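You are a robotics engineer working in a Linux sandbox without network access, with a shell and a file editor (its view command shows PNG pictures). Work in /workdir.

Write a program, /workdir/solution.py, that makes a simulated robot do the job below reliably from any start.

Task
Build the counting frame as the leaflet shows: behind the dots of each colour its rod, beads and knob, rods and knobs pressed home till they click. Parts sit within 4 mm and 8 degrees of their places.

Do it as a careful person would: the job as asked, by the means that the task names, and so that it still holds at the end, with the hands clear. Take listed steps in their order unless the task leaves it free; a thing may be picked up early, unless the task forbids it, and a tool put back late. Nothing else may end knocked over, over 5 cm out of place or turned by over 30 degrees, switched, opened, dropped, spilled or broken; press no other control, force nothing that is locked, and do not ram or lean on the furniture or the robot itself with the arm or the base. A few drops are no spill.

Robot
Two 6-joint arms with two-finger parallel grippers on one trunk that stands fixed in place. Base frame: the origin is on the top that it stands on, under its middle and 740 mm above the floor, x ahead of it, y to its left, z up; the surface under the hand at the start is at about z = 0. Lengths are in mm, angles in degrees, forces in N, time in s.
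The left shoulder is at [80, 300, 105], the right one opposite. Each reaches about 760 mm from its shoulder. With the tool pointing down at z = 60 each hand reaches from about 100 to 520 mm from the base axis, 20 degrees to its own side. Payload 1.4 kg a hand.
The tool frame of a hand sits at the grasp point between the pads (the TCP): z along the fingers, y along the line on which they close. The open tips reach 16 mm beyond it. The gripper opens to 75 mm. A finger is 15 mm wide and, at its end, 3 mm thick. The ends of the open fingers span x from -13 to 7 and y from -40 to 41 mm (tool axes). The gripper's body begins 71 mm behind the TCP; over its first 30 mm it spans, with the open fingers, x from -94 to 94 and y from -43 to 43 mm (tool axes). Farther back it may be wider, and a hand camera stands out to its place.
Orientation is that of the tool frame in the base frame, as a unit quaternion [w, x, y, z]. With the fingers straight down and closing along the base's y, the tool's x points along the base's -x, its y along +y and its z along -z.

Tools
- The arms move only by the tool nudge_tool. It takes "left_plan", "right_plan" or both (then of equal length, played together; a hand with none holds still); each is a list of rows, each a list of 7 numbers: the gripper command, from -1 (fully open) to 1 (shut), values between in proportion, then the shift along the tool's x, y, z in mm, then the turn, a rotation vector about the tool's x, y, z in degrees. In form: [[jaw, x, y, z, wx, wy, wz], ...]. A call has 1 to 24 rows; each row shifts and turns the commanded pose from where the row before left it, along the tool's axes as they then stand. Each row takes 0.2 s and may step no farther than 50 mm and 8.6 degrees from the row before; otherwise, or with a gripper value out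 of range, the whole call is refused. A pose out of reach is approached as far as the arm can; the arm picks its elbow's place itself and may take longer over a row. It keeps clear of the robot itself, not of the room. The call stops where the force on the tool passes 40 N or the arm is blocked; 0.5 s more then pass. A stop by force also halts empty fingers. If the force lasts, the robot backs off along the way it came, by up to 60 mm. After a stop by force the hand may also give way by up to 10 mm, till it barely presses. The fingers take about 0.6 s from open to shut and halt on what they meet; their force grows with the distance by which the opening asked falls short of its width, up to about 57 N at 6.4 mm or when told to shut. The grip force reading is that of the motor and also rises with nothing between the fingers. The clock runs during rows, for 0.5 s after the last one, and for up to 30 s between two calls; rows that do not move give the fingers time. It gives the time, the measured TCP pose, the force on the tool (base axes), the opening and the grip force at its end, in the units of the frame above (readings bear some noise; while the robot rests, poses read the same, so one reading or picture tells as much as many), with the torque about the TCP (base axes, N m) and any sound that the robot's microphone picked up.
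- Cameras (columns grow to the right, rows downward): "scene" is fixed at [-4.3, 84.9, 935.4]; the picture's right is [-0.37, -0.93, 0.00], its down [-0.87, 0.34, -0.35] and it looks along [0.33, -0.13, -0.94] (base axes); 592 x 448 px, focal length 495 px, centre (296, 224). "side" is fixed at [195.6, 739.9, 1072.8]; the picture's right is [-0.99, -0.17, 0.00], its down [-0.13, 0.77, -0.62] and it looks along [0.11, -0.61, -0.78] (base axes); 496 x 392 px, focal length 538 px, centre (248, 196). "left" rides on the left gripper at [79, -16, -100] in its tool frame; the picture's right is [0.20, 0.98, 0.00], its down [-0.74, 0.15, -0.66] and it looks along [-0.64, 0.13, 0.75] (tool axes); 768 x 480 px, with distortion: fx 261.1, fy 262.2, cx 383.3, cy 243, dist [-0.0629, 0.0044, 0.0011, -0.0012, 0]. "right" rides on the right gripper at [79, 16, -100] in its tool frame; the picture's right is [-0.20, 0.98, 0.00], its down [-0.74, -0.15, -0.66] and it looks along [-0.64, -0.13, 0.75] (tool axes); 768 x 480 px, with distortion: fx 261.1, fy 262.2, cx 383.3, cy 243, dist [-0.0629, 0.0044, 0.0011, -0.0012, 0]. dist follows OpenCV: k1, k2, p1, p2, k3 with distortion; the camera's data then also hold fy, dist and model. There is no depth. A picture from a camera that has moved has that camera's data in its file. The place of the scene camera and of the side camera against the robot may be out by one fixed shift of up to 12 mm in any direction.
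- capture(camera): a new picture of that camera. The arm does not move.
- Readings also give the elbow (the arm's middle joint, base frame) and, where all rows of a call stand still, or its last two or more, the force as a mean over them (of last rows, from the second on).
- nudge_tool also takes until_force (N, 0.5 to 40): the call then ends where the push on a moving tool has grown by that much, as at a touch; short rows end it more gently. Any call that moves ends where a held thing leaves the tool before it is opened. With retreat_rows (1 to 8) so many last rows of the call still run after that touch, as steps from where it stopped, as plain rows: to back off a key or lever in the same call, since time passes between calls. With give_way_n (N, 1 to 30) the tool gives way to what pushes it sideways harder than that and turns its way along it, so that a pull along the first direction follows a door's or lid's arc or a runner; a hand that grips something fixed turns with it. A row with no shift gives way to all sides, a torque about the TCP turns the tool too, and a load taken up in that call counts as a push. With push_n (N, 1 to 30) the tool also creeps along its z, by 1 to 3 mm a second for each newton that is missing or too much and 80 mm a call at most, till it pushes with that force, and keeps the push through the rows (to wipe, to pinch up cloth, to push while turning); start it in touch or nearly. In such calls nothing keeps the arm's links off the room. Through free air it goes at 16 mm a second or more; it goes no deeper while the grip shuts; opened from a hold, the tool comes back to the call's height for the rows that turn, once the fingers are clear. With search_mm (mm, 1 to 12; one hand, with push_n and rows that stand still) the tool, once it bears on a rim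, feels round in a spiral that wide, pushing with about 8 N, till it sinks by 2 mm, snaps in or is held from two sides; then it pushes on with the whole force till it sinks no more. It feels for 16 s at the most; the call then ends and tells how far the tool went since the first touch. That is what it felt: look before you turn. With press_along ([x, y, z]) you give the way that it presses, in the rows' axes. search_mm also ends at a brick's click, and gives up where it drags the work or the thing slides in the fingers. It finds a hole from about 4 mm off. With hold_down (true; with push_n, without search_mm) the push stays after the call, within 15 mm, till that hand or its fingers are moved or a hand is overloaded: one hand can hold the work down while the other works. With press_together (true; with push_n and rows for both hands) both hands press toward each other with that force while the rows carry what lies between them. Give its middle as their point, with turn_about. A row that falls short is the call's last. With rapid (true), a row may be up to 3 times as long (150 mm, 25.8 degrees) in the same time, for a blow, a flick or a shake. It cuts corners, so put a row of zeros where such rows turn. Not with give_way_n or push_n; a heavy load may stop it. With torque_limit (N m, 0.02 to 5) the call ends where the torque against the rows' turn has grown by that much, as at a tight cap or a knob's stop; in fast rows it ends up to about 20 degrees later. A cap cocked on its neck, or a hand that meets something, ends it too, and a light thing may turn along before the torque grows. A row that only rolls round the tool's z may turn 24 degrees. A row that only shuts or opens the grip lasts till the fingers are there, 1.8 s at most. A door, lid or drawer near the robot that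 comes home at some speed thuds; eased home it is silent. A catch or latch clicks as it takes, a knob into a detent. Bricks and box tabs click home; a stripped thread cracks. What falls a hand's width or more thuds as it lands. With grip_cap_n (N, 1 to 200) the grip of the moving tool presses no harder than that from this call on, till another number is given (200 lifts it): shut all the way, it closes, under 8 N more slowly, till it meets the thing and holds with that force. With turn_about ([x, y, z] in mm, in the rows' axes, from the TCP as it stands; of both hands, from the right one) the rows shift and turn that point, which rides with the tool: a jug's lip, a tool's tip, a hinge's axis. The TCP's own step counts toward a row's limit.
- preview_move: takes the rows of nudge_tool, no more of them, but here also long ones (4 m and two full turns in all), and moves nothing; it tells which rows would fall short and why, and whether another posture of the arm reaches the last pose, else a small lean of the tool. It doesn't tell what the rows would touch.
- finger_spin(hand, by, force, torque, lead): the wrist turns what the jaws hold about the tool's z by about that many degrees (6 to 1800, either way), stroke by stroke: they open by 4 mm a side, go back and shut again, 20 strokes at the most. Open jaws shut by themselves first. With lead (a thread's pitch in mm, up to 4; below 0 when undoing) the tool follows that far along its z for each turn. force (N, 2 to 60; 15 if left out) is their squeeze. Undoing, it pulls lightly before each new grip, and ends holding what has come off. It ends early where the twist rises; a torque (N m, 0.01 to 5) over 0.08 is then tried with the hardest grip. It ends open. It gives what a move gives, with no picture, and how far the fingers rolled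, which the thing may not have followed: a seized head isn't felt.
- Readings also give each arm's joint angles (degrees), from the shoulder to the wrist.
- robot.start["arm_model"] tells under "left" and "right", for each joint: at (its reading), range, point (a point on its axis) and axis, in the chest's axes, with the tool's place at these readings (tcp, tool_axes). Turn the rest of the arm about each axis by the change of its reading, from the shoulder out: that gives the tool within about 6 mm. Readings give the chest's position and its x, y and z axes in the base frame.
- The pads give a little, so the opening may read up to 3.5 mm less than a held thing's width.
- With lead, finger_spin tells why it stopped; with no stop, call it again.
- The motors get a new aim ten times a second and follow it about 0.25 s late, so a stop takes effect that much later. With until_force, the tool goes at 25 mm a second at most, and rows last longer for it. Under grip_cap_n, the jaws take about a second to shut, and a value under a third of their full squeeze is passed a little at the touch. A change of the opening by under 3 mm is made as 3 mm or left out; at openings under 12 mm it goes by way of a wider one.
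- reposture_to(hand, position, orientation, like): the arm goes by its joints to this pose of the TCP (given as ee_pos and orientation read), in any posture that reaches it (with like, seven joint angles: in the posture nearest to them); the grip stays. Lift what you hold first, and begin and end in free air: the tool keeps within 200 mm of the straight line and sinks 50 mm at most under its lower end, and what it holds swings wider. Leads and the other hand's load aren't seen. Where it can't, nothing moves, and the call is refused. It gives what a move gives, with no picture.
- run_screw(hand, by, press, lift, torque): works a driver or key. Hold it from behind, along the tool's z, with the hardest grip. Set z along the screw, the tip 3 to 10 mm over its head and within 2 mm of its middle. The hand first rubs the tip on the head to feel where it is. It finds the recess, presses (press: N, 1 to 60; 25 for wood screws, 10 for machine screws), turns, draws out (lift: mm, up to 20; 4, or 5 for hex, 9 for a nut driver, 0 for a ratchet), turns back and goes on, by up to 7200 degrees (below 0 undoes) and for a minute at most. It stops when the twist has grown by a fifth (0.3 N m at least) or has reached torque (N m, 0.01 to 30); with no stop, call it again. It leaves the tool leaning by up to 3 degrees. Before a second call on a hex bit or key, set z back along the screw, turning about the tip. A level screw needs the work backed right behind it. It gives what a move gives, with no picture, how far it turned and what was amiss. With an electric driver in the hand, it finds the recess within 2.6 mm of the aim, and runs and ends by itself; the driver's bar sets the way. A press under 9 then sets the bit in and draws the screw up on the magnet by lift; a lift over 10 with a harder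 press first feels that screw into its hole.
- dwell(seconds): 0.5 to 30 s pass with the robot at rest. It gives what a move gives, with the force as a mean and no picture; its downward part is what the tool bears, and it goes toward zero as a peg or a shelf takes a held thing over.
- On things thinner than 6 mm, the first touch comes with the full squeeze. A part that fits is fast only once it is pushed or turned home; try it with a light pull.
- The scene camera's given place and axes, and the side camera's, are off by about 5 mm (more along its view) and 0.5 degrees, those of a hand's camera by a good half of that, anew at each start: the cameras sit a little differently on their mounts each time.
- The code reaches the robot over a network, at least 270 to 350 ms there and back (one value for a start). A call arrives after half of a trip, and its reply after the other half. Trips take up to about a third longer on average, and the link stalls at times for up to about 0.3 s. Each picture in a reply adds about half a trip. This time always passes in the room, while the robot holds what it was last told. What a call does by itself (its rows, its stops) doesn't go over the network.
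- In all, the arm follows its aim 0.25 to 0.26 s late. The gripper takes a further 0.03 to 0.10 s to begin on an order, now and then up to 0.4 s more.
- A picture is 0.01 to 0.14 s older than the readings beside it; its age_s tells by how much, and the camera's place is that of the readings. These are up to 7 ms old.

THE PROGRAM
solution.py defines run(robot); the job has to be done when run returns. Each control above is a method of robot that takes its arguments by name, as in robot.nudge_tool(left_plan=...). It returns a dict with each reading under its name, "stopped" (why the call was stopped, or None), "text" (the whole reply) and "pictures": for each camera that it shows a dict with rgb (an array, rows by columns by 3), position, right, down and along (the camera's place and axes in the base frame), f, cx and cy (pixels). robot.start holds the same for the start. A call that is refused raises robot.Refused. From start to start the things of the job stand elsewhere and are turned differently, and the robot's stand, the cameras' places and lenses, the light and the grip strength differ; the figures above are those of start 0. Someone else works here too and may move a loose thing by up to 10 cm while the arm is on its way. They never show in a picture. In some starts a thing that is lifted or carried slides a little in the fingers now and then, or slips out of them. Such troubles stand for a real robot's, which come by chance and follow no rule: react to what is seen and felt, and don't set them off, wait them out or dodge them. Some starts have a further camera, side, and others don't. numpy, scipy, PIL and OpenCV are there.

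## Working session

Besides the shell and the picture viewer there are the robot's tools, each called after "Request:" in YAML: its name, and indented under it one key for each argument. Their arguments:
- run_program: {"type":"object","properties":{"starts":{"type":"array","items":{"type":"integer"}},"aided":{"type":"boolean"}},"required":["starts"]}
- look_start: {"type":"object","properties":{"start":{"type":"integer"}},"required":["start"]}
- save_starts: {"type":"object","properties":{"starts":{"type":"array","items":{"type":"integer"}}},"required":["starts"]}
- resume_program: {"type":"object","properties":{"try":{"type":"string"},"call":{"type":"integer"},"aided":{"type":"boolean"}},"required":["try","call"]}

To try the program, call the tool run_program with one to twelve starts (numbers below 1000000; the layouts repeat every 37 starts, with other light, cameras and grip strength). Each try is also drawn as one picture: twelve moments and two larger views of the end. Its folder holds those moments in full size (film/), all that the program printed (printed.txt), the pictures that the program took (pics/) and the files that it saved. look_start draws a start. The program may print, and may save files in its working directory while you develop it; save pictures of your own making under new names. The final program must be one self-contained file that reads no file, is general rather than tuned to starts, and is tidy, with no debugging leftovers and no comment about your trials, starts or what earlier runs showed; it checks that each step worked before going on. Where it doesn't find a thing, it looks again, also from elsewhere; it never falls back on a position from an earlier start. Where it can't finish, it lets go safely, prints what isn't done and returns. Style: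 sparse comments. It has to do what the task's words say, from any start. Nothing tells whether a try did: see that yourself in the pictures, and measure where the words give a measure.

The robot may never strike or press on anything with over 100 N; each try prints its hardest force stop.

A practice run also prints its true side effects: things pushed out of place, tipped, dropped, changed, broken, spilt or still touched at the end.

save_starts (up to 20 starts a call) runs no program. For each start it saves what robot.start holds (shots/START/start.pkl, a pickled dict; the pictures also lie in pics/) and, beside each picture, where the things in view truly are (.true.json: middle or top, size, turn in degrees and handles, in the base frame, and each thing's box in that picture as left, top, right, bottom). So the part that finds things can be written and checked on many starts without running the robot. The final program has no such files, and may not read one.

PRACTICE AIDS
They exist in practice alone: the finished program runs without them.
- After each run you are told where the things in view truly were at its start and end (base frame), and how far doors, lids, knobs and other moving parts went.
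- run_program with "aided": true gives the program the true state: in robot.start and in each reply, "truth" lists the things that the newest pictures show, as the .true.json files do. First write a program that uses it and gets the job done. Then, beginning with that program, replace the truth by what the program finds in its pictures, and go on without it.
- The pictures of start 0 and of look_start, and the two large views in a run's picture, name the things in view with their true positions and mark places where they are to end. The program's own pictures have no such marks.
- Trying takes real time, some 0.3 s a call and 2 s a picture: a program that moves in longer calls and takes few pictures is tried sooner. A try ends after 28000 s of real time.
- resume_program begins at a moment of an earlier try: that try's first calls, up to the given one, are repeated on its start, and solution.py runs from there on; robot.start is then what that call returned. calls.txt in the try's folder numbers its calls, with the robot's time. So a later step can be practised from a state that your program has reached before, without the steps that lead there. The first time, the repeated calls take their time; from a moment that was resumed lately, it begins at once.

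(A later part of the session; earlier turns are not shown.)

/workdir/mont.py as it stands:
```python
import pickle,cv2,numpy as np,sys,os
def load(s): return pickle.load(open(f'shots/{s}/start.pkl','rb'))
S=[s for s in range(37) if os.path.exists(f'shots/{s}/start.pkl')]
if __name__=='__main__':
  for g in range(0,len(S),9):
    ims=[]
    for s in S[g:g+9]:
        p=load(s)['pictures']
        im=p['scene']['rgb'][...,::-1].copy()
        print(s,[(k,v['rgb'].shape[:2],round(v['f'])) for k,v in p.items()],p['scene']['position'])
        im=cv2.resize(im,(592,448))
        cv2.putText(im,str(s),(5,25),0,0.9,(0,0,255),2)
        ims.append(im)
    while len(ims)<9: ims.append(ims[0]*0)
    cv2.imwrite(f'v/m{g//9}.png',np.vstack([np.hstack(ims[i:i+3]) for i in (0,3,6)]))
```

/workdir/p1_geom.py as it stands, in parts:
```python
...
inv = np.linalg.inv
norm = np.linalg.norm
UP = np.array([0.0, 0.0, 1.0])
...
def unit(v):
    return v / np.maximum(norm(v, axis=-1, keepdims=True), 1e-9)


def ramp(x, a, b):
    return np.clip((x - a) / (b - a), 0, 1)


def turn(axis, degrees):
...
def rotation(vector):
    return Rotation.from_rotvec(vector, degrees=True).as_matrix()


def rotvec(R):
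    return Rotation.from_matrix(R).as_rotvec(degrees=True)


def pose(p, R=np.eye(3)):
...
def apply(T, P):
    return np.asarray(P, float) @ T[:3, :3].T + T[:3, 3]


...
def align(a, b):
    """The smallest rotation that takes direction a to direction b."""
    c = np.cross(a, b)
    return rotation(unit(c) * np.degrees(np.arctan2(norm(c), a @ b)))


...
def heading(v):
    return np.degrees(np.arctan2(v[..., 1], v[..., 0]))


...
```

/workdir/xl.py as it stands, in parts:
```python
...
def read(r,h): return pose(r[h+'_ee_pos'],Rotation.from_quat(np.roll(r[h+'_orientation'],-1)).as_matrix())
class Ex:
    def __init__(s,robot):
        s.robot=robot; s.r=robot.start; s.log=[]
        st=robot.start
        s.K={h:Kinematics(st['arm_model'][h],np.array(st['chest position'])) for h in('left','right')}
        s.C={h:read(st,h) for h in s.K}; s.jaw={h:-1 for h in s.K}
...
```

Request:
run_program:
  starts: [0]

```text
start 0: the program ran to its end; ended at 80 s after 65 calls; force stops 0; side effects: none; picture: runs/007_start0/film.png
truly, at the start (base frame, mm): counting frame base middle [341.0, -7.0, 18.0], turned -156.0 degrees; red dough bead middle [396.0, 277.0, 22.0], turned 92.0 degrees; yellow dough bead middle [270.0, -212.0, 22.0], turned 137.0 degrees; yellow dough bead middle [249.0, 270.0, 22.0], turned -80.0 degrees; green dough bead middle [323.0, 271.0, 22.0], turned -174.0 degrees; green dough bead middle [471.0, 277.0, 22.0], turned -33.0 degrees; green dough bead middle [274.0, -290.0, 22.0], turned 106.0 degrees; blue dough bead middle [248.0, 187.0, 22.0], turned -127.0 degrees; blue dough bead middle [326.0, 188.0, 22.0], turned 14.0 degrees; blue dough bead middle [470.0, 196.0, 22.0], turned 155.0 degrees; blue dough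 bead middle [397.0, 194.0, 22.0], turned -64.0 degrees; red rod middle [483.0, -276.0, 43.0], turned -90.0 degrees; red knob middle [346.0, -292.0, 20.0], turned -90.0 degrees; yellow rod middle [483.0, -180.0, 60.0], turned -90.0 degrees; yellow knob middle [413.0, -212.0, 20.0], turned -90.0 degrees; green rod middle [483.0, -324.0, 77.0], turned -90.0 degrees
truly, at the end (base frame, mm): counting frame base middle [341.0, -7.0, 18.0], turned -156.0 degrees; red dough bead middle [396.0, 277.0, 22.0], turned 92.0 degrees; yellow dough bead middle [270.0, -212.0, 22.0], turned 137.0 degrees; yellow dough bead middle [249.0, 270.0, 22.0], turned -80.0 degrees; green dough bead middle [323.0, 271.0, 22.0], turned -174.0 degrees; green dough bead middle [471.0, 277.0, 22.0], turned -33.0 degrees; green dough bead middle [274.0, -290.0, 22.0], turned 106.0 degrees; blue dough bead middle [248.0, 187.0, 22.0], turned -127.0 degrees; blue dough bead middle [326.0, 188.0, 22.0], turned 14.0 degrees; blue dough bead middle [470.0, 196.0, 22.0], turned 155.0 degrees; blue dough bead middle [397.0, 194.0, 22.0], turned -64.0 degrees; red rod middle [483.0, -276.0, 43.0], turned -90.0 degrees; red knob middle [346.0, -292.0, 20.0], turned -90.0 degrees; yellow rod middle [483.0, -180.0, 60.0], turned -90.0 degrees; yellow knob middle [413.0, -212.0, 20.0], turned -90.0 degrees; green rod middle [483.0, -324.0, 77.0], turned -90.0 degrees
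-0.54 -0.55 -0.28 -0.14 -0.21]
jaw [46.7 31.7 61.7 61.7  1.7  1.7] [-0.21 -0.59  0.23 -0.38 -0.14 -0.1 ]
jaw [46.7 31.7 61.7 61.7  1.7  1.7] [-0.24 -0.67  0.39 -0.5  -0.02 -0.09]
go [45.  0. 95. 62. 10. 30.] [ 0.28  0.8  -0.93 -0.48 -0.5  -0.34]
still [45.  0. 95. 62. 10. 30.] [ 0.33  0.91 -1.06 -0.33 -0.61 -0.35]
still [45.  0. 95. 62. 10. 30.] [ 0.33  0.87 -1.01 -0.35 -0.61 -0.35]
d1.5 [46.5  1.5 96.5 63.5 11.5 31.5] [-0.29 -0.77 -0.4  -0.58 -0.46 -0.45]
d0.2 [46.7  1.7 96.7 63.7 11.7 31.7] [-0.23 -0.51 -0.43 -0.52 -0.45 -0.51]
d0.2 [46.9  1.9 96.9 63.9 11.9 31.9] [-0.17 -0.45 -0.54 -0.27 -0.44 -0.42]
d-0.2 [46.7  1.7 96.7 63.7 11.7 31.7] [-0.15 -0.26 -0.38  0.01 -0.18 -0.05]
d-0.2 [46.5  1.5 96.5 63.5 11.5 31.5] [ 0.09 -0.04 -0.23  0.24 -0.13 -0.02]
d-0.2 [46.3  1.3 96.3 63.3 11.3 31.3] [ 0.12  0.2  -0.01  0.39  0.21  0.16]
d-0.2 [46.1  1.1 96.1 63.1 11.1 31.1] [0.21 0.34 0.23 0.5  0.31 0.38]
d-0.2 [45.9  0.9 95.9 62.9 10.9 30.9] [0.13 0.45 0.32 0.35 0.31 0.26]
d-0.2 [45.7  0.7 95.7 62.7 10.7 30.7] [0.14 0.67 0.38 0.53 0.46 0.06]
d-0.2 [45.5  0.5 95.5 62.5 10.5 30.5] [0.22 0.75 0.4  0.6  0.38 0.13]
d-0.2 [45.3  0.3 95.3 62.3 10.3 30.3] [0.13 0.65 0.21 0.56 0.61 0.18]
d-1.5 [43.8 -1.2 93.8 60.8  8.8 28.8] [0.3  0.61 0.41 0.79 0.31 0.24]
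d0.2 [44. -1. 94. 61.  9. 29.] [0.08 0.45 0.18 0.57 0.23 0.04]
d0.2 [44.2 -0.8 94.2 61.2  9.2 29.2] [-0.    0.27 -0.06  0.28 -0.14 -0.25]
d0.2 [44.4 -0.6 94.4 61.4  9.4 29.4] [-0.05 -0.03 -0.15  0.05 -0.22 -0.3 ]
d0.2 [44.6 -0.4 94.6 61.6  9.6 29.6] [-0.19 -0.16 -0.42 -0.06 -0.25 -0.26]
d0.2 [44.8 -0.2 94.8 61.8  9.8 29.8] [ 0.04 -0.36 -0.53 -0.26 -0.53 -0.44]
d0.2 [45.  0. 95. 62. 10. 30.] [-0.12 -0.46 -0.23 -0.4  -0.25 -0.38]
d0.2 [45.2  0.2 95.2 62.2 10.2 30.2] [-0.4  -0.46 -0.37 -0.51  0.05 -0.16]
d1.5 [46.7  1.7 96.7 63.7 11.7 31.7] [-0.16 -0.52 -0.46 -0.5  -0.34 -0.44]
d-3.0 [43.7 -1.3 93.7 60.7  8.7 28.7] [0.24 0.73 0.35 0.76 0.49 0.11]
d3.0 [46.7  1.7 96.7 63.7 11.7 31.7] [-0.29 -0.81 -0.25 -0.65 -0.37 -0.59]
d-1.0 [45.7  0.7 95.7 62.7 10.7 30.7] [0.26 0.37 0.58 0.31 0.32 0.26]
d1.0 [46.7  1.7 96.7 63.7 11.7 31.7] [-0.35 -0.68 -0.01 -0.65 -0.15 -0.27]
d-0.6 [46.1  1.1 96.1 63.1 11.1 31.1] [0.19 0.06 0.51 0.02 0.21 0.12]
d0.6 [46.7  1.7 96.7 63.7 11.7 31.7] [-0.22 -0.5  -0.14 -0.24 -0.22 -0.25]
still [46.7  1.7 96.7 63.7 11.7 31.7] [-0.2  -0.5  -0.11 -0.26 -0.23 -0.27]
jaw [46.7  1.7 96.7 63.7 11.7 31.7] [-0.2  -0.5  -0.09 -0.29 -0.23 -0.27]
jaw [46.7  1.7 96.7 63.7 11.7 31.7] [-0.2  -0.51 -0.06 -0.31 -0.23 -0.27]
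```

```bash
cd /workdir; head -36 runs/007_start0/printed.txt | cut -c1-200
```

```text
[ 0.48 25.06 73.75 82.91  0.47 -0.47] [0.5, 25.0, 0.0, 73.8, 82.9, 89.5, 0.5] [-0.51 24.86 74.72 80.99 -0.46  0.62] [0.5, 24.9, 0.0, 74.6, 81.0, 89.5, 0.6] [[  0.01  -0.   264.04]
 [244.91  -0.    60.02]
 [  0.06  -0.   -73.95]] [ -44.      0.   -166.37] [ 20.   0. 105.]
go [45. 30. 60. 60.  0.  0.] [-0.14 -0.79  0.12  0.49  0.25  0.13]
still [45. 30. 60. 60.  0.  0.] [ 0.04 -0.59 -0.05  0.58  0.23  0.07]
still [45. 30. 60. 60.  0.  0.] [ 0.03 -0.57 -0.09  0.59  0.23  0.08]
d1.5 [46.5 31.5 61.5 61.5  1.5  1.5] [-0.26 -0.88  0.13 -0.42 -0.22 -0.13]
d0.2 [46.7 31.7 61.7 61.7  1.7  1.7] [-0.27 -0.76 -0.05 -0.26 -0.29 -0.22]
d0.2 [46.9 31.9 61.9 61.9  1.9  1.9] [-0.28 -0.55 -0.34 -0.14 -0.24 -0.33]
d-0.2 [46.7 31.7 61.7 61.7  1.7  1.7] [-0.03 -0.25 -0.39  0.26 -0.16 -0.16]
d-0.2 [46.5 31.5 61.5 61.5  1.5  1.5] [-0.14 -0.25  0.18  0.15  0.17  0.06]
d-0.2 [46.3 31.3 61.3 61.3  1.3  1.3] [0.11 0.02 0.08 0.42 0.16 0.26]
d-0.2 [46.1 31.1 61.1 61.1  1.1  1.1] [0.2  0.23 0.21 0.4  0.32 0.09]
d-0.2 [45.9 30.9 60.9 60.9  0.9  0.9] [ 0.16  0.29 -0.14  0.45  0.47  0.22]
d-0.2 [45.7 30.7 60.7 60.7  0.7  0.7] [ 0.2   0.61 -0.15  0.66  0.26  0.29]
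d-0.2 [45.5 30.5 60.5 60.5  0.5  0.5] [0.18 0.78 0.07 0.85 0.45 0.24]
d-0.2 [45.3 30.3 60.3 60.3  0.3  0.3] [0.18 0.99 0.19 0.7  0.49 0.3 ]
d-1.5 [43.8 28.8 58.8 58.8 -1.2 -1.2] [ 0.23  1.29 -0.09  0.86  0.29  0.22]
d0.2 [44. 29. 59. 59. -1. -1.] [ 0.01  0.47 -0.28  0.09  0.14  0.05]
d0.2 [44.2 29.2 59.2 59.2 -0.8 -0.8] [ 0.01  0.26 -0.21 -0.1  -0.13 -0.11]
d0.2 [44.4 29.4 59.4 59.4 -0.6 -0.6] [-0.2   0.02 -0.32 -0.23 -0.01 -0.29]
d0.2 [44.6 29.6 59.6 59.6 -0.4 -0.4] [-0.3  -0.12 -0.45 -0.25 -0.25 -0.09]
d0.2 [44.8 29.8 59.8 59.8 -0.2 -0.2] [-0.36 -0.33 -0.44 -0.34  0.04 -0.23]
d0.2 [45. 30. 60. 60.  0.  0.] [-0.21 -0.71  0.27 -0.73 -0.27 -0.32]
d0.2 [45.2 30.2 60.2 60.2  0.2  0.2] [-0.24 -0.59 -0.16 -0.26 -0.17 -0.44]
d1.5 [46.7 31.7 61.7 61.7  1.7  1.7] [-0.22 -1.25  0.5  -1.16 -0.42 -0.31]
d-3.0 [43.7 28.7 58.7 58.7 -1.3 -1.3] [ 0.18  0.37  1.61 -0.1   0.42  0.5 ]
d3.0 [46.7 31.7 61.7 61.7  1.7  1.7] [-0.26 -0.91 -0.3  -0.8  -0.21 -0.43]
d-1.0 [45.7 30.7 60.7 60.7  0.7  0.7] [0.15 0.11 0.8  0.19 0.63 0.26]
d1.0 [46.7 31.7 61.7 61.7  1.7  1.7] [-0.38 -0.75 -0.4  -0.38 -0.1  -0.38]
d-0.6 [46.1 31.1 61.1 61.1  1.1  1.1] [-0.07 -0.05 -0.16  0.43  0.39  0.13]
d0.6 [46.7 31.7 61.7 61.7  1.7  1.7] [-0.32 -0.48 -0.67 -0.17 -0.25 -0.19]
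still [46.7 31.7 61.7 61.7  1.7  1.7] [-0.32 -0.54 -0.55 -0.28 -0.14 -0.21]
jaw [46.7 31.7 61.7 61.7  1.7  1.7] [-0.21 -0.59  0.23 -0.38 -0.14 -0.1 ]
jaw [46.7 31.7 61.7 61.7  1.7  1.7] [-0.24 -0.67  0.39 -0.5  -0.02 -0.09]
go [45.  0. 95. 62. 10. 30.] [ 0.28  0.8  -0.93 -0.48 -0.5  -0.34]
```

```bash
cd /workdir; cat > p2_vision.py <<'E'


# ---------------------------------------------------------------- the parts (mm)

COLOURS = ("red", "yellow", "green", "blue")
BASE_HALF, BASE_TOP = np.array([145.0, 55.0]), 36.0
HOLE_RADIUS, HOLE_DEPTH = 6.3, 22.0
DOT_RADIUS, DOT_STEP, DOT_ROW = 4.7, 13.2, -37.0
ROD_RADIUS, PEG_RADIUS, PEG_LENGTH = 6.0, 4.5, 11.0
BEAD_RADIUS, BEAD_CORE, BEAD_HEIGHT, BORE_RADIUS = 22.5, 7.0, 34.0, 8.0
KNOB_RADIUS = 14.6
TRAY_FLOOR, RACK_FLOOR, RACK_TOP = 5.0, 9.0, 42.0


def socket(colour):
    return np.array([70.0 * COLOURS.index(colour) - 105, 7, BASE_TOP])


def beads_for(colour):
    return COLOURS.index(colour) + 1


def rod_length(colour):
    return HOLE_DEPTH + BEAD_HEIGHT * beads_for(colour) + PEG_LENGTH


def dots(colour):
    n = beads_for(colour)
    return np.array([[socket(colour)[0] + (i - (n - 1) / 2) * DOT_STEP, DOT_ROW, BASE_TOP] for i in range(n)])


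def spokes(n):
    a = np.arange(n) * 2 * np.pi / n
    return np.stack([np.cos(a), np.sin(a), 0 * a], 1)


# An outline is a list of (kind of pixel inside, points, outward normals), as seen from an eye.

def disc_outline(kind, centre, radius, n):
    return [(kind, centre + radius * spokes(n), spokes(n))]


def round_outline(kind, eye, centre, radius, half_height, core=0.0, n=60):
    sight = centre - eye
    across = spokes(n) @ align(UP, unit(sight)).T
    axes = np.array([radius - core, radius - core, half_height])
    lean = np.full((n, 1), radius / max(norm(sight), 2 * radius))
    for _ in range(3):
        N = across * np.sqrt(1 - lean ** 2) - unit(sight) * lean
        P = core * unit(N * [1, 1, 0]) + axes * unit(axes * N)
        lean = (P * N).sum(1, keepdims=True) / max(norm(sight), 2 * radius)
    return [(kind, centre + P, N)]


def bead_outline(colour, eye, centre=np.zeros(3)):
    return round_outline(colour, eye, centre, BEAD_RADIUS, BEAD_HEIGHT / 2, BEAD_CORE)


def knob_outline(colour, eye, centre=np.zeros(3)):
    return round_outline(colour, eye, centre, KNOB_RADIUS, KNOB_RADIUS, n=48)


def tube_outline(kind, eye, foot, radius, low, high, ends, step=2.5):
    flat = (eye - foot) * [1, 1, 0]
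    toward, s = unit(flat), min(radius / max(norm(flat), 1e-6), 1.0)
    heights = np.arange(low + 1.5, high - 1, step)[:, None] * UP
    out = []
    for side in (-1, 1):
        N = toward * s + side * np.sqrt(1 - s * s) * np.cross(UP, toward)
        out.append((kind, foot + radius * N + heights, np.tile(N, (len(heights), 1))))
    for z, way in ends:
        ring = spokes(12) @ turn(2, heading(toward)).T
        N = ring[(ring @ toward) * (1 if (eye[2] - foot[2] - z) * way < 0 else -1) > 0.4]
        out.append((kind, foot + z * UP + radius * N, N))
    return out


def rod_outline(colour, eye, foot=np.zeros(3), low=0.0):
    top = rod_length(colour)
    neck = top - PEG_LENGTH
    ends = [(neck, 1)] if low else [(neck, 1), (0, -1)]
    return (tube_outline(colour, eye, foot, ROD_RADIUS, low, neck, ends)
            + tube_outline("wood", eye, foot, PEG_RADIUS, neck + 4, top, [(top, 1)]))


def board_outline(eye, open_holes):
    out = []
    for axis, side in itertools.product((0, 1), (-1, 1)):
        along = np.arange(5 - BASE_HALF[1 - axis], BASE_HALF[1 - axis] - 4, 4.0)
        P = np.zeros((len(along), 3))
        P[:, 1 - axis], P[:, axis] = along, side * BASE_HALF[axis]
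        P[:, 2] = 0 if eye[axis] * side > BASE_HALF[axis] else BASE_TOP
        out.append(("wood", P, np.tile(side * np.eye(3)[axis], (len(P), 1))))
    for colour in COLOURS:
        if colour in open_holes:
            out += disc_outline("hole", socket(colour), HOLE_RADIUS, 16)
        for dot in dots(colour):
            out += disc_outline(colour, dot, DOT_RADIUS, 8)
    return out


# A finger, level by level: z, the x of its slanting back, its inner and its outer y from the pad.
FINGER = np.array([[16, -6, 0, 2.5], [-11.7, -27, 0.5, 7.3], [-41, -58, 2, 19.4], [-53, -80, 3, 24.3], [-66, -94, 3.5, 24.5]])
FINGER_FRONT = 7.0


def finger_outline(width):
    out = []
    z = np.arange(13.0, -44, -2)
    for side in (-1, 1):
        y = width / 2 + np.interp(-z, -FINGER[:, 0], FINGER[:, 3])
        out.append(("dark", np.c_[0 * z + FINGER_FRONT, side * y, z], np.tile([0.0, side, 0], (len(z), 1))))
        tip = [[FINGER_FRONT, side * (width / 2 + 1.4), 15.6]] * 4
        out.append(("dark", np.array(tip), np.tile(UP, (4, 1))))
    return out


def hand_hulls(width):
    hulls = [np.array(list(itertools.product((-94, 7), (-62, 62), (-62, -99))), float)]
    for side, i in itertools.product((-1, 1), range(len(FINGER) - 1)):
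        hulls.append(np.array([[x, side * (width / 2 + y), z] for z, back, inner, outer in FINGER[i:i + 2]
                               for x in (back, FINGER_FRONT) for y in (inner, outer)]))
    return hulls


def hull_of(outline):
    return np.vstack([P for _, P, _ in outline])


# ---------------------------------------------------------------- pictures

class Fit:
    def __init__(self, X, information, seen, found):
        self.X, self.information, self.seen, self.found = X, information, seen, found
        self.share = found / max(seen, 1)


class View:
    """A picture, its pixels sorted into kinds, and outlines fitted to it. Poses are in the camera's frame."""

    def __init__(self, picture):
        self.focal = np.array([picture["f"], picture.get("fy", picture["f"])])
        self.middle = np.array([picture["cx"], picture["cy"]]) - 0.5
        self.dist = np.array(picture.get("dist", np.zeros(5)), float)
        axes = np.c_[picture["right"], picture["down"], picture["along"]]
        self.given = self.T = pose(picture["position"], Rotation.from_matrix(axes).as_matrix())
        self.rgb = cv2.GaussianBlur(np.asarray(picture["rgb"], np.float32), (0, 0), 0.6)
        log, value = np.log(self.rgb + 8), self.rgb.max(2)
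        r, b = log[..., 0] - log[..., 1], log[..., 2] - log[..., 1]
        self.chroma = np.dstack([r, b])
        maps = {"red": ramp(r, 0.5, 0.8) * ramp(b, -0.75, -0.55),
                "yellow": ramp(-b, 0.7, 1.0) * ramp(r, -0.15, 0) * ramp(-r, -0.7, -0.5),
                "green": ramp(-r, 0.25, 0.5) * ramp(-b, 0.1, 0.3),
                "blue": ramp(b - r, 0.25, 0.6) * ramp(b, 0, 0.15),
                "dark": ramp(-value, -100, -60),
                "hole": 1 - ramp(value / cv2.medianBlur(value.astype(np.uint8), 61).clip(1), 0.5, 0.8)}
        maps["wood"] = ramp(r - b, 0.28, 0.42) * ramp(r, 0.03, 0.11) * (1 - maps["red"]) * (1 - maps["yellow"])
        self.maps = {kind: m.astype(np.float32) for kind, m in maps.items()}
        self.shape = value.shape

    def pixel(self, P):
        z = np.maximum(P[..., 2], 1e-3)
        x, y = P[..., 0] / z, P[..., 1] / z
        k1, k2, p1, p2, _ = self.dist
        r2 = np.minimum(x * x + y * y, 9)
        gain = 1 + k1 * r2 + k2 * r2 * r2
        u = x * gain + 2 * p1 * x * y + p2 * (r2 + 2 * x * x)
        v = y * gain + p1 * (r2 + 2 * y * y) + 2 * p2 * x * y
        return np.clip(np.stack([u, v], -1) * self.focal + self.middle, -3000, 3000)

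    def project(self, points):
        return self.pixel(apply(inv(self.T), points))

    def on_level(self, uv, z):
        """Where the rays of these pixels meet the height z, in the base frame."""
        K = np.array([[self.focal[0], 0, self.middle[0]], [0, self.focal[1], self.middle[1]], [0, 0, 1]])
        xy = cv2.undistortPoints(np.array(uv, float).reshape(-1, 1, 2), K, self.dist).reshape(-1, 2)
        rays = np.c_[xy, np.ones(len(xy))] @ self.T[:3, :3].T
        return self.T[:3, 3] + rays * (z - self.T[2, 3]) / np.minimum(rays[:, 2:], -1e-3)

    @staticmethod
    def sample(image, uv):
        uv = np.asarray(uv, np.float32)
        flat = uv.reshape(-1, uv.shape[-2], 2)
        return cv2.remap(image, flat, None, cv2.INTER_LINEAR).reshape(uv.shape[:-1] + image.shape[2:])

    def clear_of(self, hulls, margin=2):
        """Mask of the pixels that none of these convex things covers."""
        mask = np.ones(self.shape, np.uint8)
        for P in hulls:
            P = P[P[:, 2] > 5]
            if len(P) > 2:
                cv2.fillConvexPoly(mask, cv2.convexHull(np.rint(self.pixel(P)).astype(np.int32)), 0)
        return cv2.erode(mask, np.ones((2 * margin + 1,) * 2)).astype(np.float32)

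    def edges(self, kind, P, N, reach, clear):
        """How far outward the true edge lies from each outline point, and how a shift of the point moves it."""
        uv = self.pixel(P)
        along = unit(self.pixel(P + 0.1 * unit(np.cross(N, P))) - uv)
        out = along[:, ::-1] * [1, -1]
        slope = np.stack([((self.pixel(P + 0.01 * e) - uv) * out).sum(1) * 100 for e in np.eye(3)], 1)
        flip = np.sign((slope * N).sum(1))[:, None]
        out, slope = out * flip, slope * flip
        steps, k = np.arange(-reach - 2.5, reach + 2.6, 0.5), 5
        inside = self.sample(self.maps[kind], uv[:, None] + steps[:, None] * out[:, None])
        total = np.cumsum(np.pad(inside, ((0, 0), (1, 0))), 1)
        i = np.arange(k, len(steps) - k)
        contrast = (total[:, i] - total[:, i - k] - total[:, i + k + 1] + total[:, i + 1]) / k
        best = np.argmax(contrast - 0.15 * abs(steps[i]) / reach, 1)
        offset, near = steps[i][best], np.arange(-2.5, 2.6, 0.5)
        for _ in range(2):
            spots = uv[:, None] + (offset[:, None] + near)[..., None] * out[:, None]
            colours = self.sample(self.rgb, spots)
            a, b = colours[:, :2].mean(1), colours[:, -2:].mean(1)
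            noise = 9 * np.eye(3) + 0.02 * (a[:, :, None] * a[:, None] + b[:, :, None] * b[:, None])
            probe = np.linalg.solve(noise, (a - b)[..., None])[..., 0]
            mix = ((colours - b[:, None]) * probe[:, None]).sum(2) / np.maximum(((a - b) * probe).sum(1), 1e-3)[:, None]
            offset = offset + np.clip((np.clip(mix[:, 1:-1], -0.1, 1.1).mean(1) - 0.5) * 4.5, -1.5, 1.5)
        seen = (self.sample(clear, uv[:, None] + near[:, None] * out[:, None]).min(1) > 0.99) & (P[:, 2] > 20)
        found = seen & (contrast.max(1) > 0.35) & (self.sample(clear, spots).min(1) > 0.99)
        return offset, slope, seen, found

    def fit(self, outline, X0, spread, clear, reaches=(6, 4, 2, 2), start=None):
        """Pose at which outline(eye) lies on the picture's edges. spread: the doubt in X0 (mm, degrees)."""
        prior = np.diag(np.asarray(spread, float) ** -2.0)
        X = X0 if start is None else start
        for reach in reaches:
            parts = {}
            for kind, P, N in outline(inv(X)[:3, 3]):
                parts.setdefault(kind, []).append(np.c_[P, N])
            rows = []
            for kind, pieces in parts.items():
                P, N = np.hsplit(np.vstack(pieces), 2)
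                if len(P):
                    offset, slope, seen, found = self.edges(kind, apply(X, P), N @ X[:3, :3].T, reach, clear)
                    slope = slope @ X[:3, :3]
                    rows.append(np.c_[slope, np.radians(np.cross(P, slope)), offset, seen, found])
            rows = np.vstack(rows)
            J, (offset, seen, found) = rows[:, :6], rows[:, 6:].T
            drift = inv(X0) @ X
            drift, x = np.r_[drift[:3, 3], rotvec(drift[:3, :3])], np.zeros(6)
            for k in range(8):
                weight = found / (1 + ((offset - J @ x) / max(0.8, reach / (1 + k))) ** 2) ** 2
                information = J.T @ (J * weight[:, None])
                x = np.linalg.solve(information + prior, J.T @ (weight * offset) - prior @ drift)
            X = X @ pose(x[:3], rotation(x[3:]))
        self.rows = np.c_[offset - J @ x, found]
        return Fit(X, information, seen.sum(), (found * (abs(offset - J @ x) < 1.3)).sum())

    def swing_onto(self, outline, X, clear, reach=44):
        """X, turned about the camera to where the outline matches best."""
        shifts = np.stack(np.meshgrid(*[np.arange(-reach, reach + 1, 2.0)] * 2), -1).reshape(-1, 1, 2)
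        pieces, soft, best = outline(inv(X)[:3, 3]), {}, (-np.inf,)
        sight = unit(X[:3, 3])
        for roll in (-4, -2, 0, 2, 4):
            Y, score = pose([0, 0, 0], rotation(sight * roll)) @ X, 0
            for kind, P, N in pieces:
                image = soft.setdefault(kind, cv2.GaussianBlur(self.maps[kind], (0, 0), 1.5))
                a, b = (self.pixel(apply(Y, P[::2] + N[::2] * d)) + shifts for d in (-4, 4))
                visible = self.sample(clear, a) * self.sample(clear, b)
                score = score + ((self.sample(image, a) - self.sample(image, b)) * visible).sum(1)
            best = max(best, (score.max(), shifts[score.argmax(), 0], Y), key=lambda t: t[0])
        _, shift, Y = best
        P = apply(Y, hull_of(pieces))
        P = P[self.sample(clear, self.pixel(P)) > 0.9]
        J = np.stack([(self.pixel(P @ rotation(0.01 * e).T) - self.pixel(P)).ravel() * 100 for e in np.eye(3)], 1)
        return pose([0, 0, 0], rotation(np.linalg.solve(J.T @ J + 30 * np.eye(3), J.T @ np.tile(shift, len(P))))) @ Y
E
sed -i 's/image = soft.setdefault(kind, cv2.GaussianBlur(self.maps\[kind\], (0, 0), 1.5))/image = soft[kind]/; s/pieces, soft, best = outline(inv(X)\[:3, 3\]), {}, (-np.inf,)/pieces, best = outline(inv(X)[:3, 3]), (-np.inf,)\n        soft = {kind: cv2.GaussianBlur(image, (0, 0), 1.5) for kind, image in self.maps.items()}/' p2_vision.py
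cat > t1.py <<'E'
exec(open('p1_geom.py').read()+open('p2_vision.py').read()+open('xl.py').read())
from mont import load,S
out={'left':[],'right':[]}
for s in S:
    st=load(s)
    for h in out:
        v=View(st['pictures'][h]);M=inv(read(st,h))@v.given
        f=v.fit(lambda e:finger_outline(st[h+'_grip_width']),inv(M),[3,3,3,.1,.1,.1],v.clear_of([]),(12,8,4,2,2))
        out[h].append(np.r_[inv(f.X)[:3,3]-M[:3,3],inv(f.X)[:3,3],f.share,v.rows[v.rows[:,1]>0,0].std()])
for h in out: print(h,np.mean(out[h],0),np.std(out[h],0),np.min(out[h],0),np.max(out[h],0),sep='\n')
E
python3 t1.py
```

```text
left
[ -0.37   0.11   2.53  78.35 -16.3  -98.54   0.79   0.59]
[2.42 1.75 3.35 2.35 1.67 3.31 0.28 0.22]
[  -5.23   -5.49   -6.13   73.56  -21.64 -107.2     0.02    0.  ]
[  4.26   3.05  10.21  83.32 -13.99 -90.8    1.     1.29]
right
[ -0.38  -0.34   1.92  78.21  16.15 -97.56   0.67    nan]
[2.47 2.21 2.49 2.41 1.81 2.51 0.25  nan]
[  -4.94   -3.99   -4.39   72.73   12.28 -104.03    0.       nan]
[  6.21   3.77   7.69  83.38  21.07 -91.52   1.      nan]
numpy/_core/_methods.py:222: RuntimeWarning: Degrees of freedom <= 0 for slice
  ret = _var(a, axis=axis, dtype=dtype, out=out, ddof=ddof,
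numpy/_core/_methods.py:180: RuntimeWarning: invalid value encountered in divide
  arrmean = um.true_divide(arrmean, div, out=arrmean,
numpy/_core/_methods.py:214: RuntimeWarning: invalid value encountered in scalar divide
  ret = ret.dtype.type(ret / rcount)
```

```bash
cd /workdir; ls; cat p1_geom.py
```

```text
ana.py
cal.pkl
cal1.py
cal2.py
e.py
explib.py
fing.py
kin.py
kin0.py
mont.py
p1_geom.py
p2_vision.py
pics
runs
shots
solution.py
start0
t1.py
tr.py
v
vis0.py
xl.py
import itertools

import cv2
import numpy as np
from scipy.optimize import least_squares
from scipy.spatial.transform import Rotation

inv = np.linalg.inv
norm = np.linalg.norm
UP = np.array([0.0, 0.0, 1.0])
DOWNWARD = np.diag([-1.0, 1.0, -1.0])


# ---------------------------------------------------------------- geometry

def unit(v):
    return v / np.maximum(norm(v, axis=-1, keepdims=True), 1e-9)


def ramp(x, a, b):
    return np.clip((x - a) / (b - a), 0, 1)


def turn(axis, degrees):
    a = np.radians(degrees)
    R = np.zeros(np.shape(a) + (3, 3))
    i, j = (axis + 1) % 3, (axis + 2) % 3
    R[..., axis, axis] = 1
    R[..., i, i] = R[..., j, j] = np.cos(a)
    R[..., j, i] = np.sin(a)
    R[..., i, j] = -np.sin(a)
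    return R


def rotation(vector):
    return Rotation.from_rotvec(vector, degrees=True).as_matrix()


def rotvec(R):
    return Rotation.from_matrix(R).as_rotvec(degrees=True)


def pose(p, R=np.eye(3)):
    p = np.asarray(p, float)
    T = np.zeros(np.broadcast_shapes(p.shape[:-1], R.shape[:-2]) + (4, 4))
    T[..., :3, :3] = R
    T[..., :3, 3] = p
    T[..., 3, 3] = 1
    return T


def apply(T, P):
    return np.asarray(P, float) @ T[:3, :3].T + T[:3, 3]


def shifted(T, by):
    return pose(T[..., :3, 3] + by, T[..., :3, :3])


def align(a, b):
    """The smallest rotation that takes direction a to direction b."""
    c = np.cross(a, b)
    return rotation(unit(c) * np.degrees(np.arctan2(norm(c), a @ b)))


def angle(a, b):
    return np.degrees(np.arctan2(norm(np.cross(a, b)), a @ b))


def heading(v):
    return np.degrees(np.arctan2(v[..., 1], v[..., 0]))


def attitude(yaw, tilt):
    """Tool axes with level jaws, the fingers tilted from straight down toward the yaw."""
    return turn(2, yaw) @ turn(1, -np.asarray(tilt, float)) @ DOWNWARD


class Kinematics:
    """Closed-form model of one arm. Joints: heading, shoulder, elbow, wrist pitch, wrist lean, roll."""
    LOW = np.array([-145.0, -88, 2, -88, -88, -118])
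    HIGH = np.array([145.0, 118, 175, 88, 88, 118])

    def __init__(self, model, chest):
        T, points = np.eye(4), []
        for at, to, p, axis in zip(model["at"], (0, 0, 0, 90, 90, 90, 0), model["point"], model["axis"]):
            points.append(apply(T, p) + chest)
            R = rotation(unit(np.array(axis, float)) * (to - at))
            T = T @ pose(p - R @ p, R)
        foot, shoulder, _, elbow, wrist, lean, roll = points
        self.shoulder = shoulder - [foot[0], shoulder[1], 0]
        self.foot = foot * [1, 1, 0]
        centre = np.array([roll[0], foot[1], lean[2]])
        self.links = np.array([elbow - shoulder, wrist - elbow, centre - wrist]) * [1, 0, 1]
        self.centre = DOWNWARD @ (centre - apply(T, model["tcp"]) - chest) * [1, 0, 1]

    def chain(self, q):
        """Tool pose, the places of shoulder, elbow, wrist and wrist centre, and the wrist's axes."""
        q = np.asarray(q, float)
        Z = turn(2, q[..., 0])
        points = [self.foot + Z @ self.shoulder]
        for link, pitch in zip(self.links, np.moveaxis(np.cumsum(q[..., 1:4], -1) - [0, 90, 180], -1, 0)):
            wrist = Z @ turn(1, pitch)
            points.append(points[-1] + wrist @ link)
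        R = wrist @ turn(0, q[..., 4]) @ turn(2, q[..., 5]) @ DOWNWARD
        return pose(points[-1] - R @ self.centre, R), np.stack(points, -2), wrist

    def forward(self, q):
        return self.chain(q)[0]

    def inverse(self, T):
        """Joints for a tool pose; nan where the arm is too short."""
        R = T[..., :3, :3]
        centre = T[..., :3, 3] + R @ self.centre - self.foot
        yaw = heading(centre)
        back = turn(2, -yaw)
        M = back @ R @ DOWNWARD
        pitch = np.degrees(np.arctan2(M[..., 0, 2], M[..., 2, 2]))
        lean = np.degrees(np.arcsin(np.clip(-M[..., 1, 2], -1, 1)))
        roll = np.degrees(np.arctan2(M[..., 1, 0], M[..., 1, 1]))
        w = (back @ centre[..., None])[..., 0] - turn(1, pitch) @ self.links[2] - self.shoulder
        a, b = norm(self.links[:2], axis=1)
        d = np.hypot(w[..., 0], w[..., 2])
        with np.errstate(invalid="ignore", divide="ignore"):
            upper = np.arctan2(w[..., 0], w[..., 2]) - np.arccos((a * a + d * d - b * b) / (2 * a * d))
            fore = upper + np.arccos((d * d - a * a - b * b) / (2 * a * b))
        rest = np.degrees(np.arctan2(self.links[:2, 0], self.links[:2, 2]))
        q2, q23 = np.degrees(upper) - rest[0], np.degrees(fore) - rest[1] + 90
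        return np.stack([yaw, q2, q23 - q2, pitch + 180 - q23, lean, roll], -1)

    def room(self, q):
        """Degrees to the nearest joint limit."""
        return np.nan_to_num(np.minimum(q - self.LOW, self.HIGH - q), nan=-99).min(-1)
```

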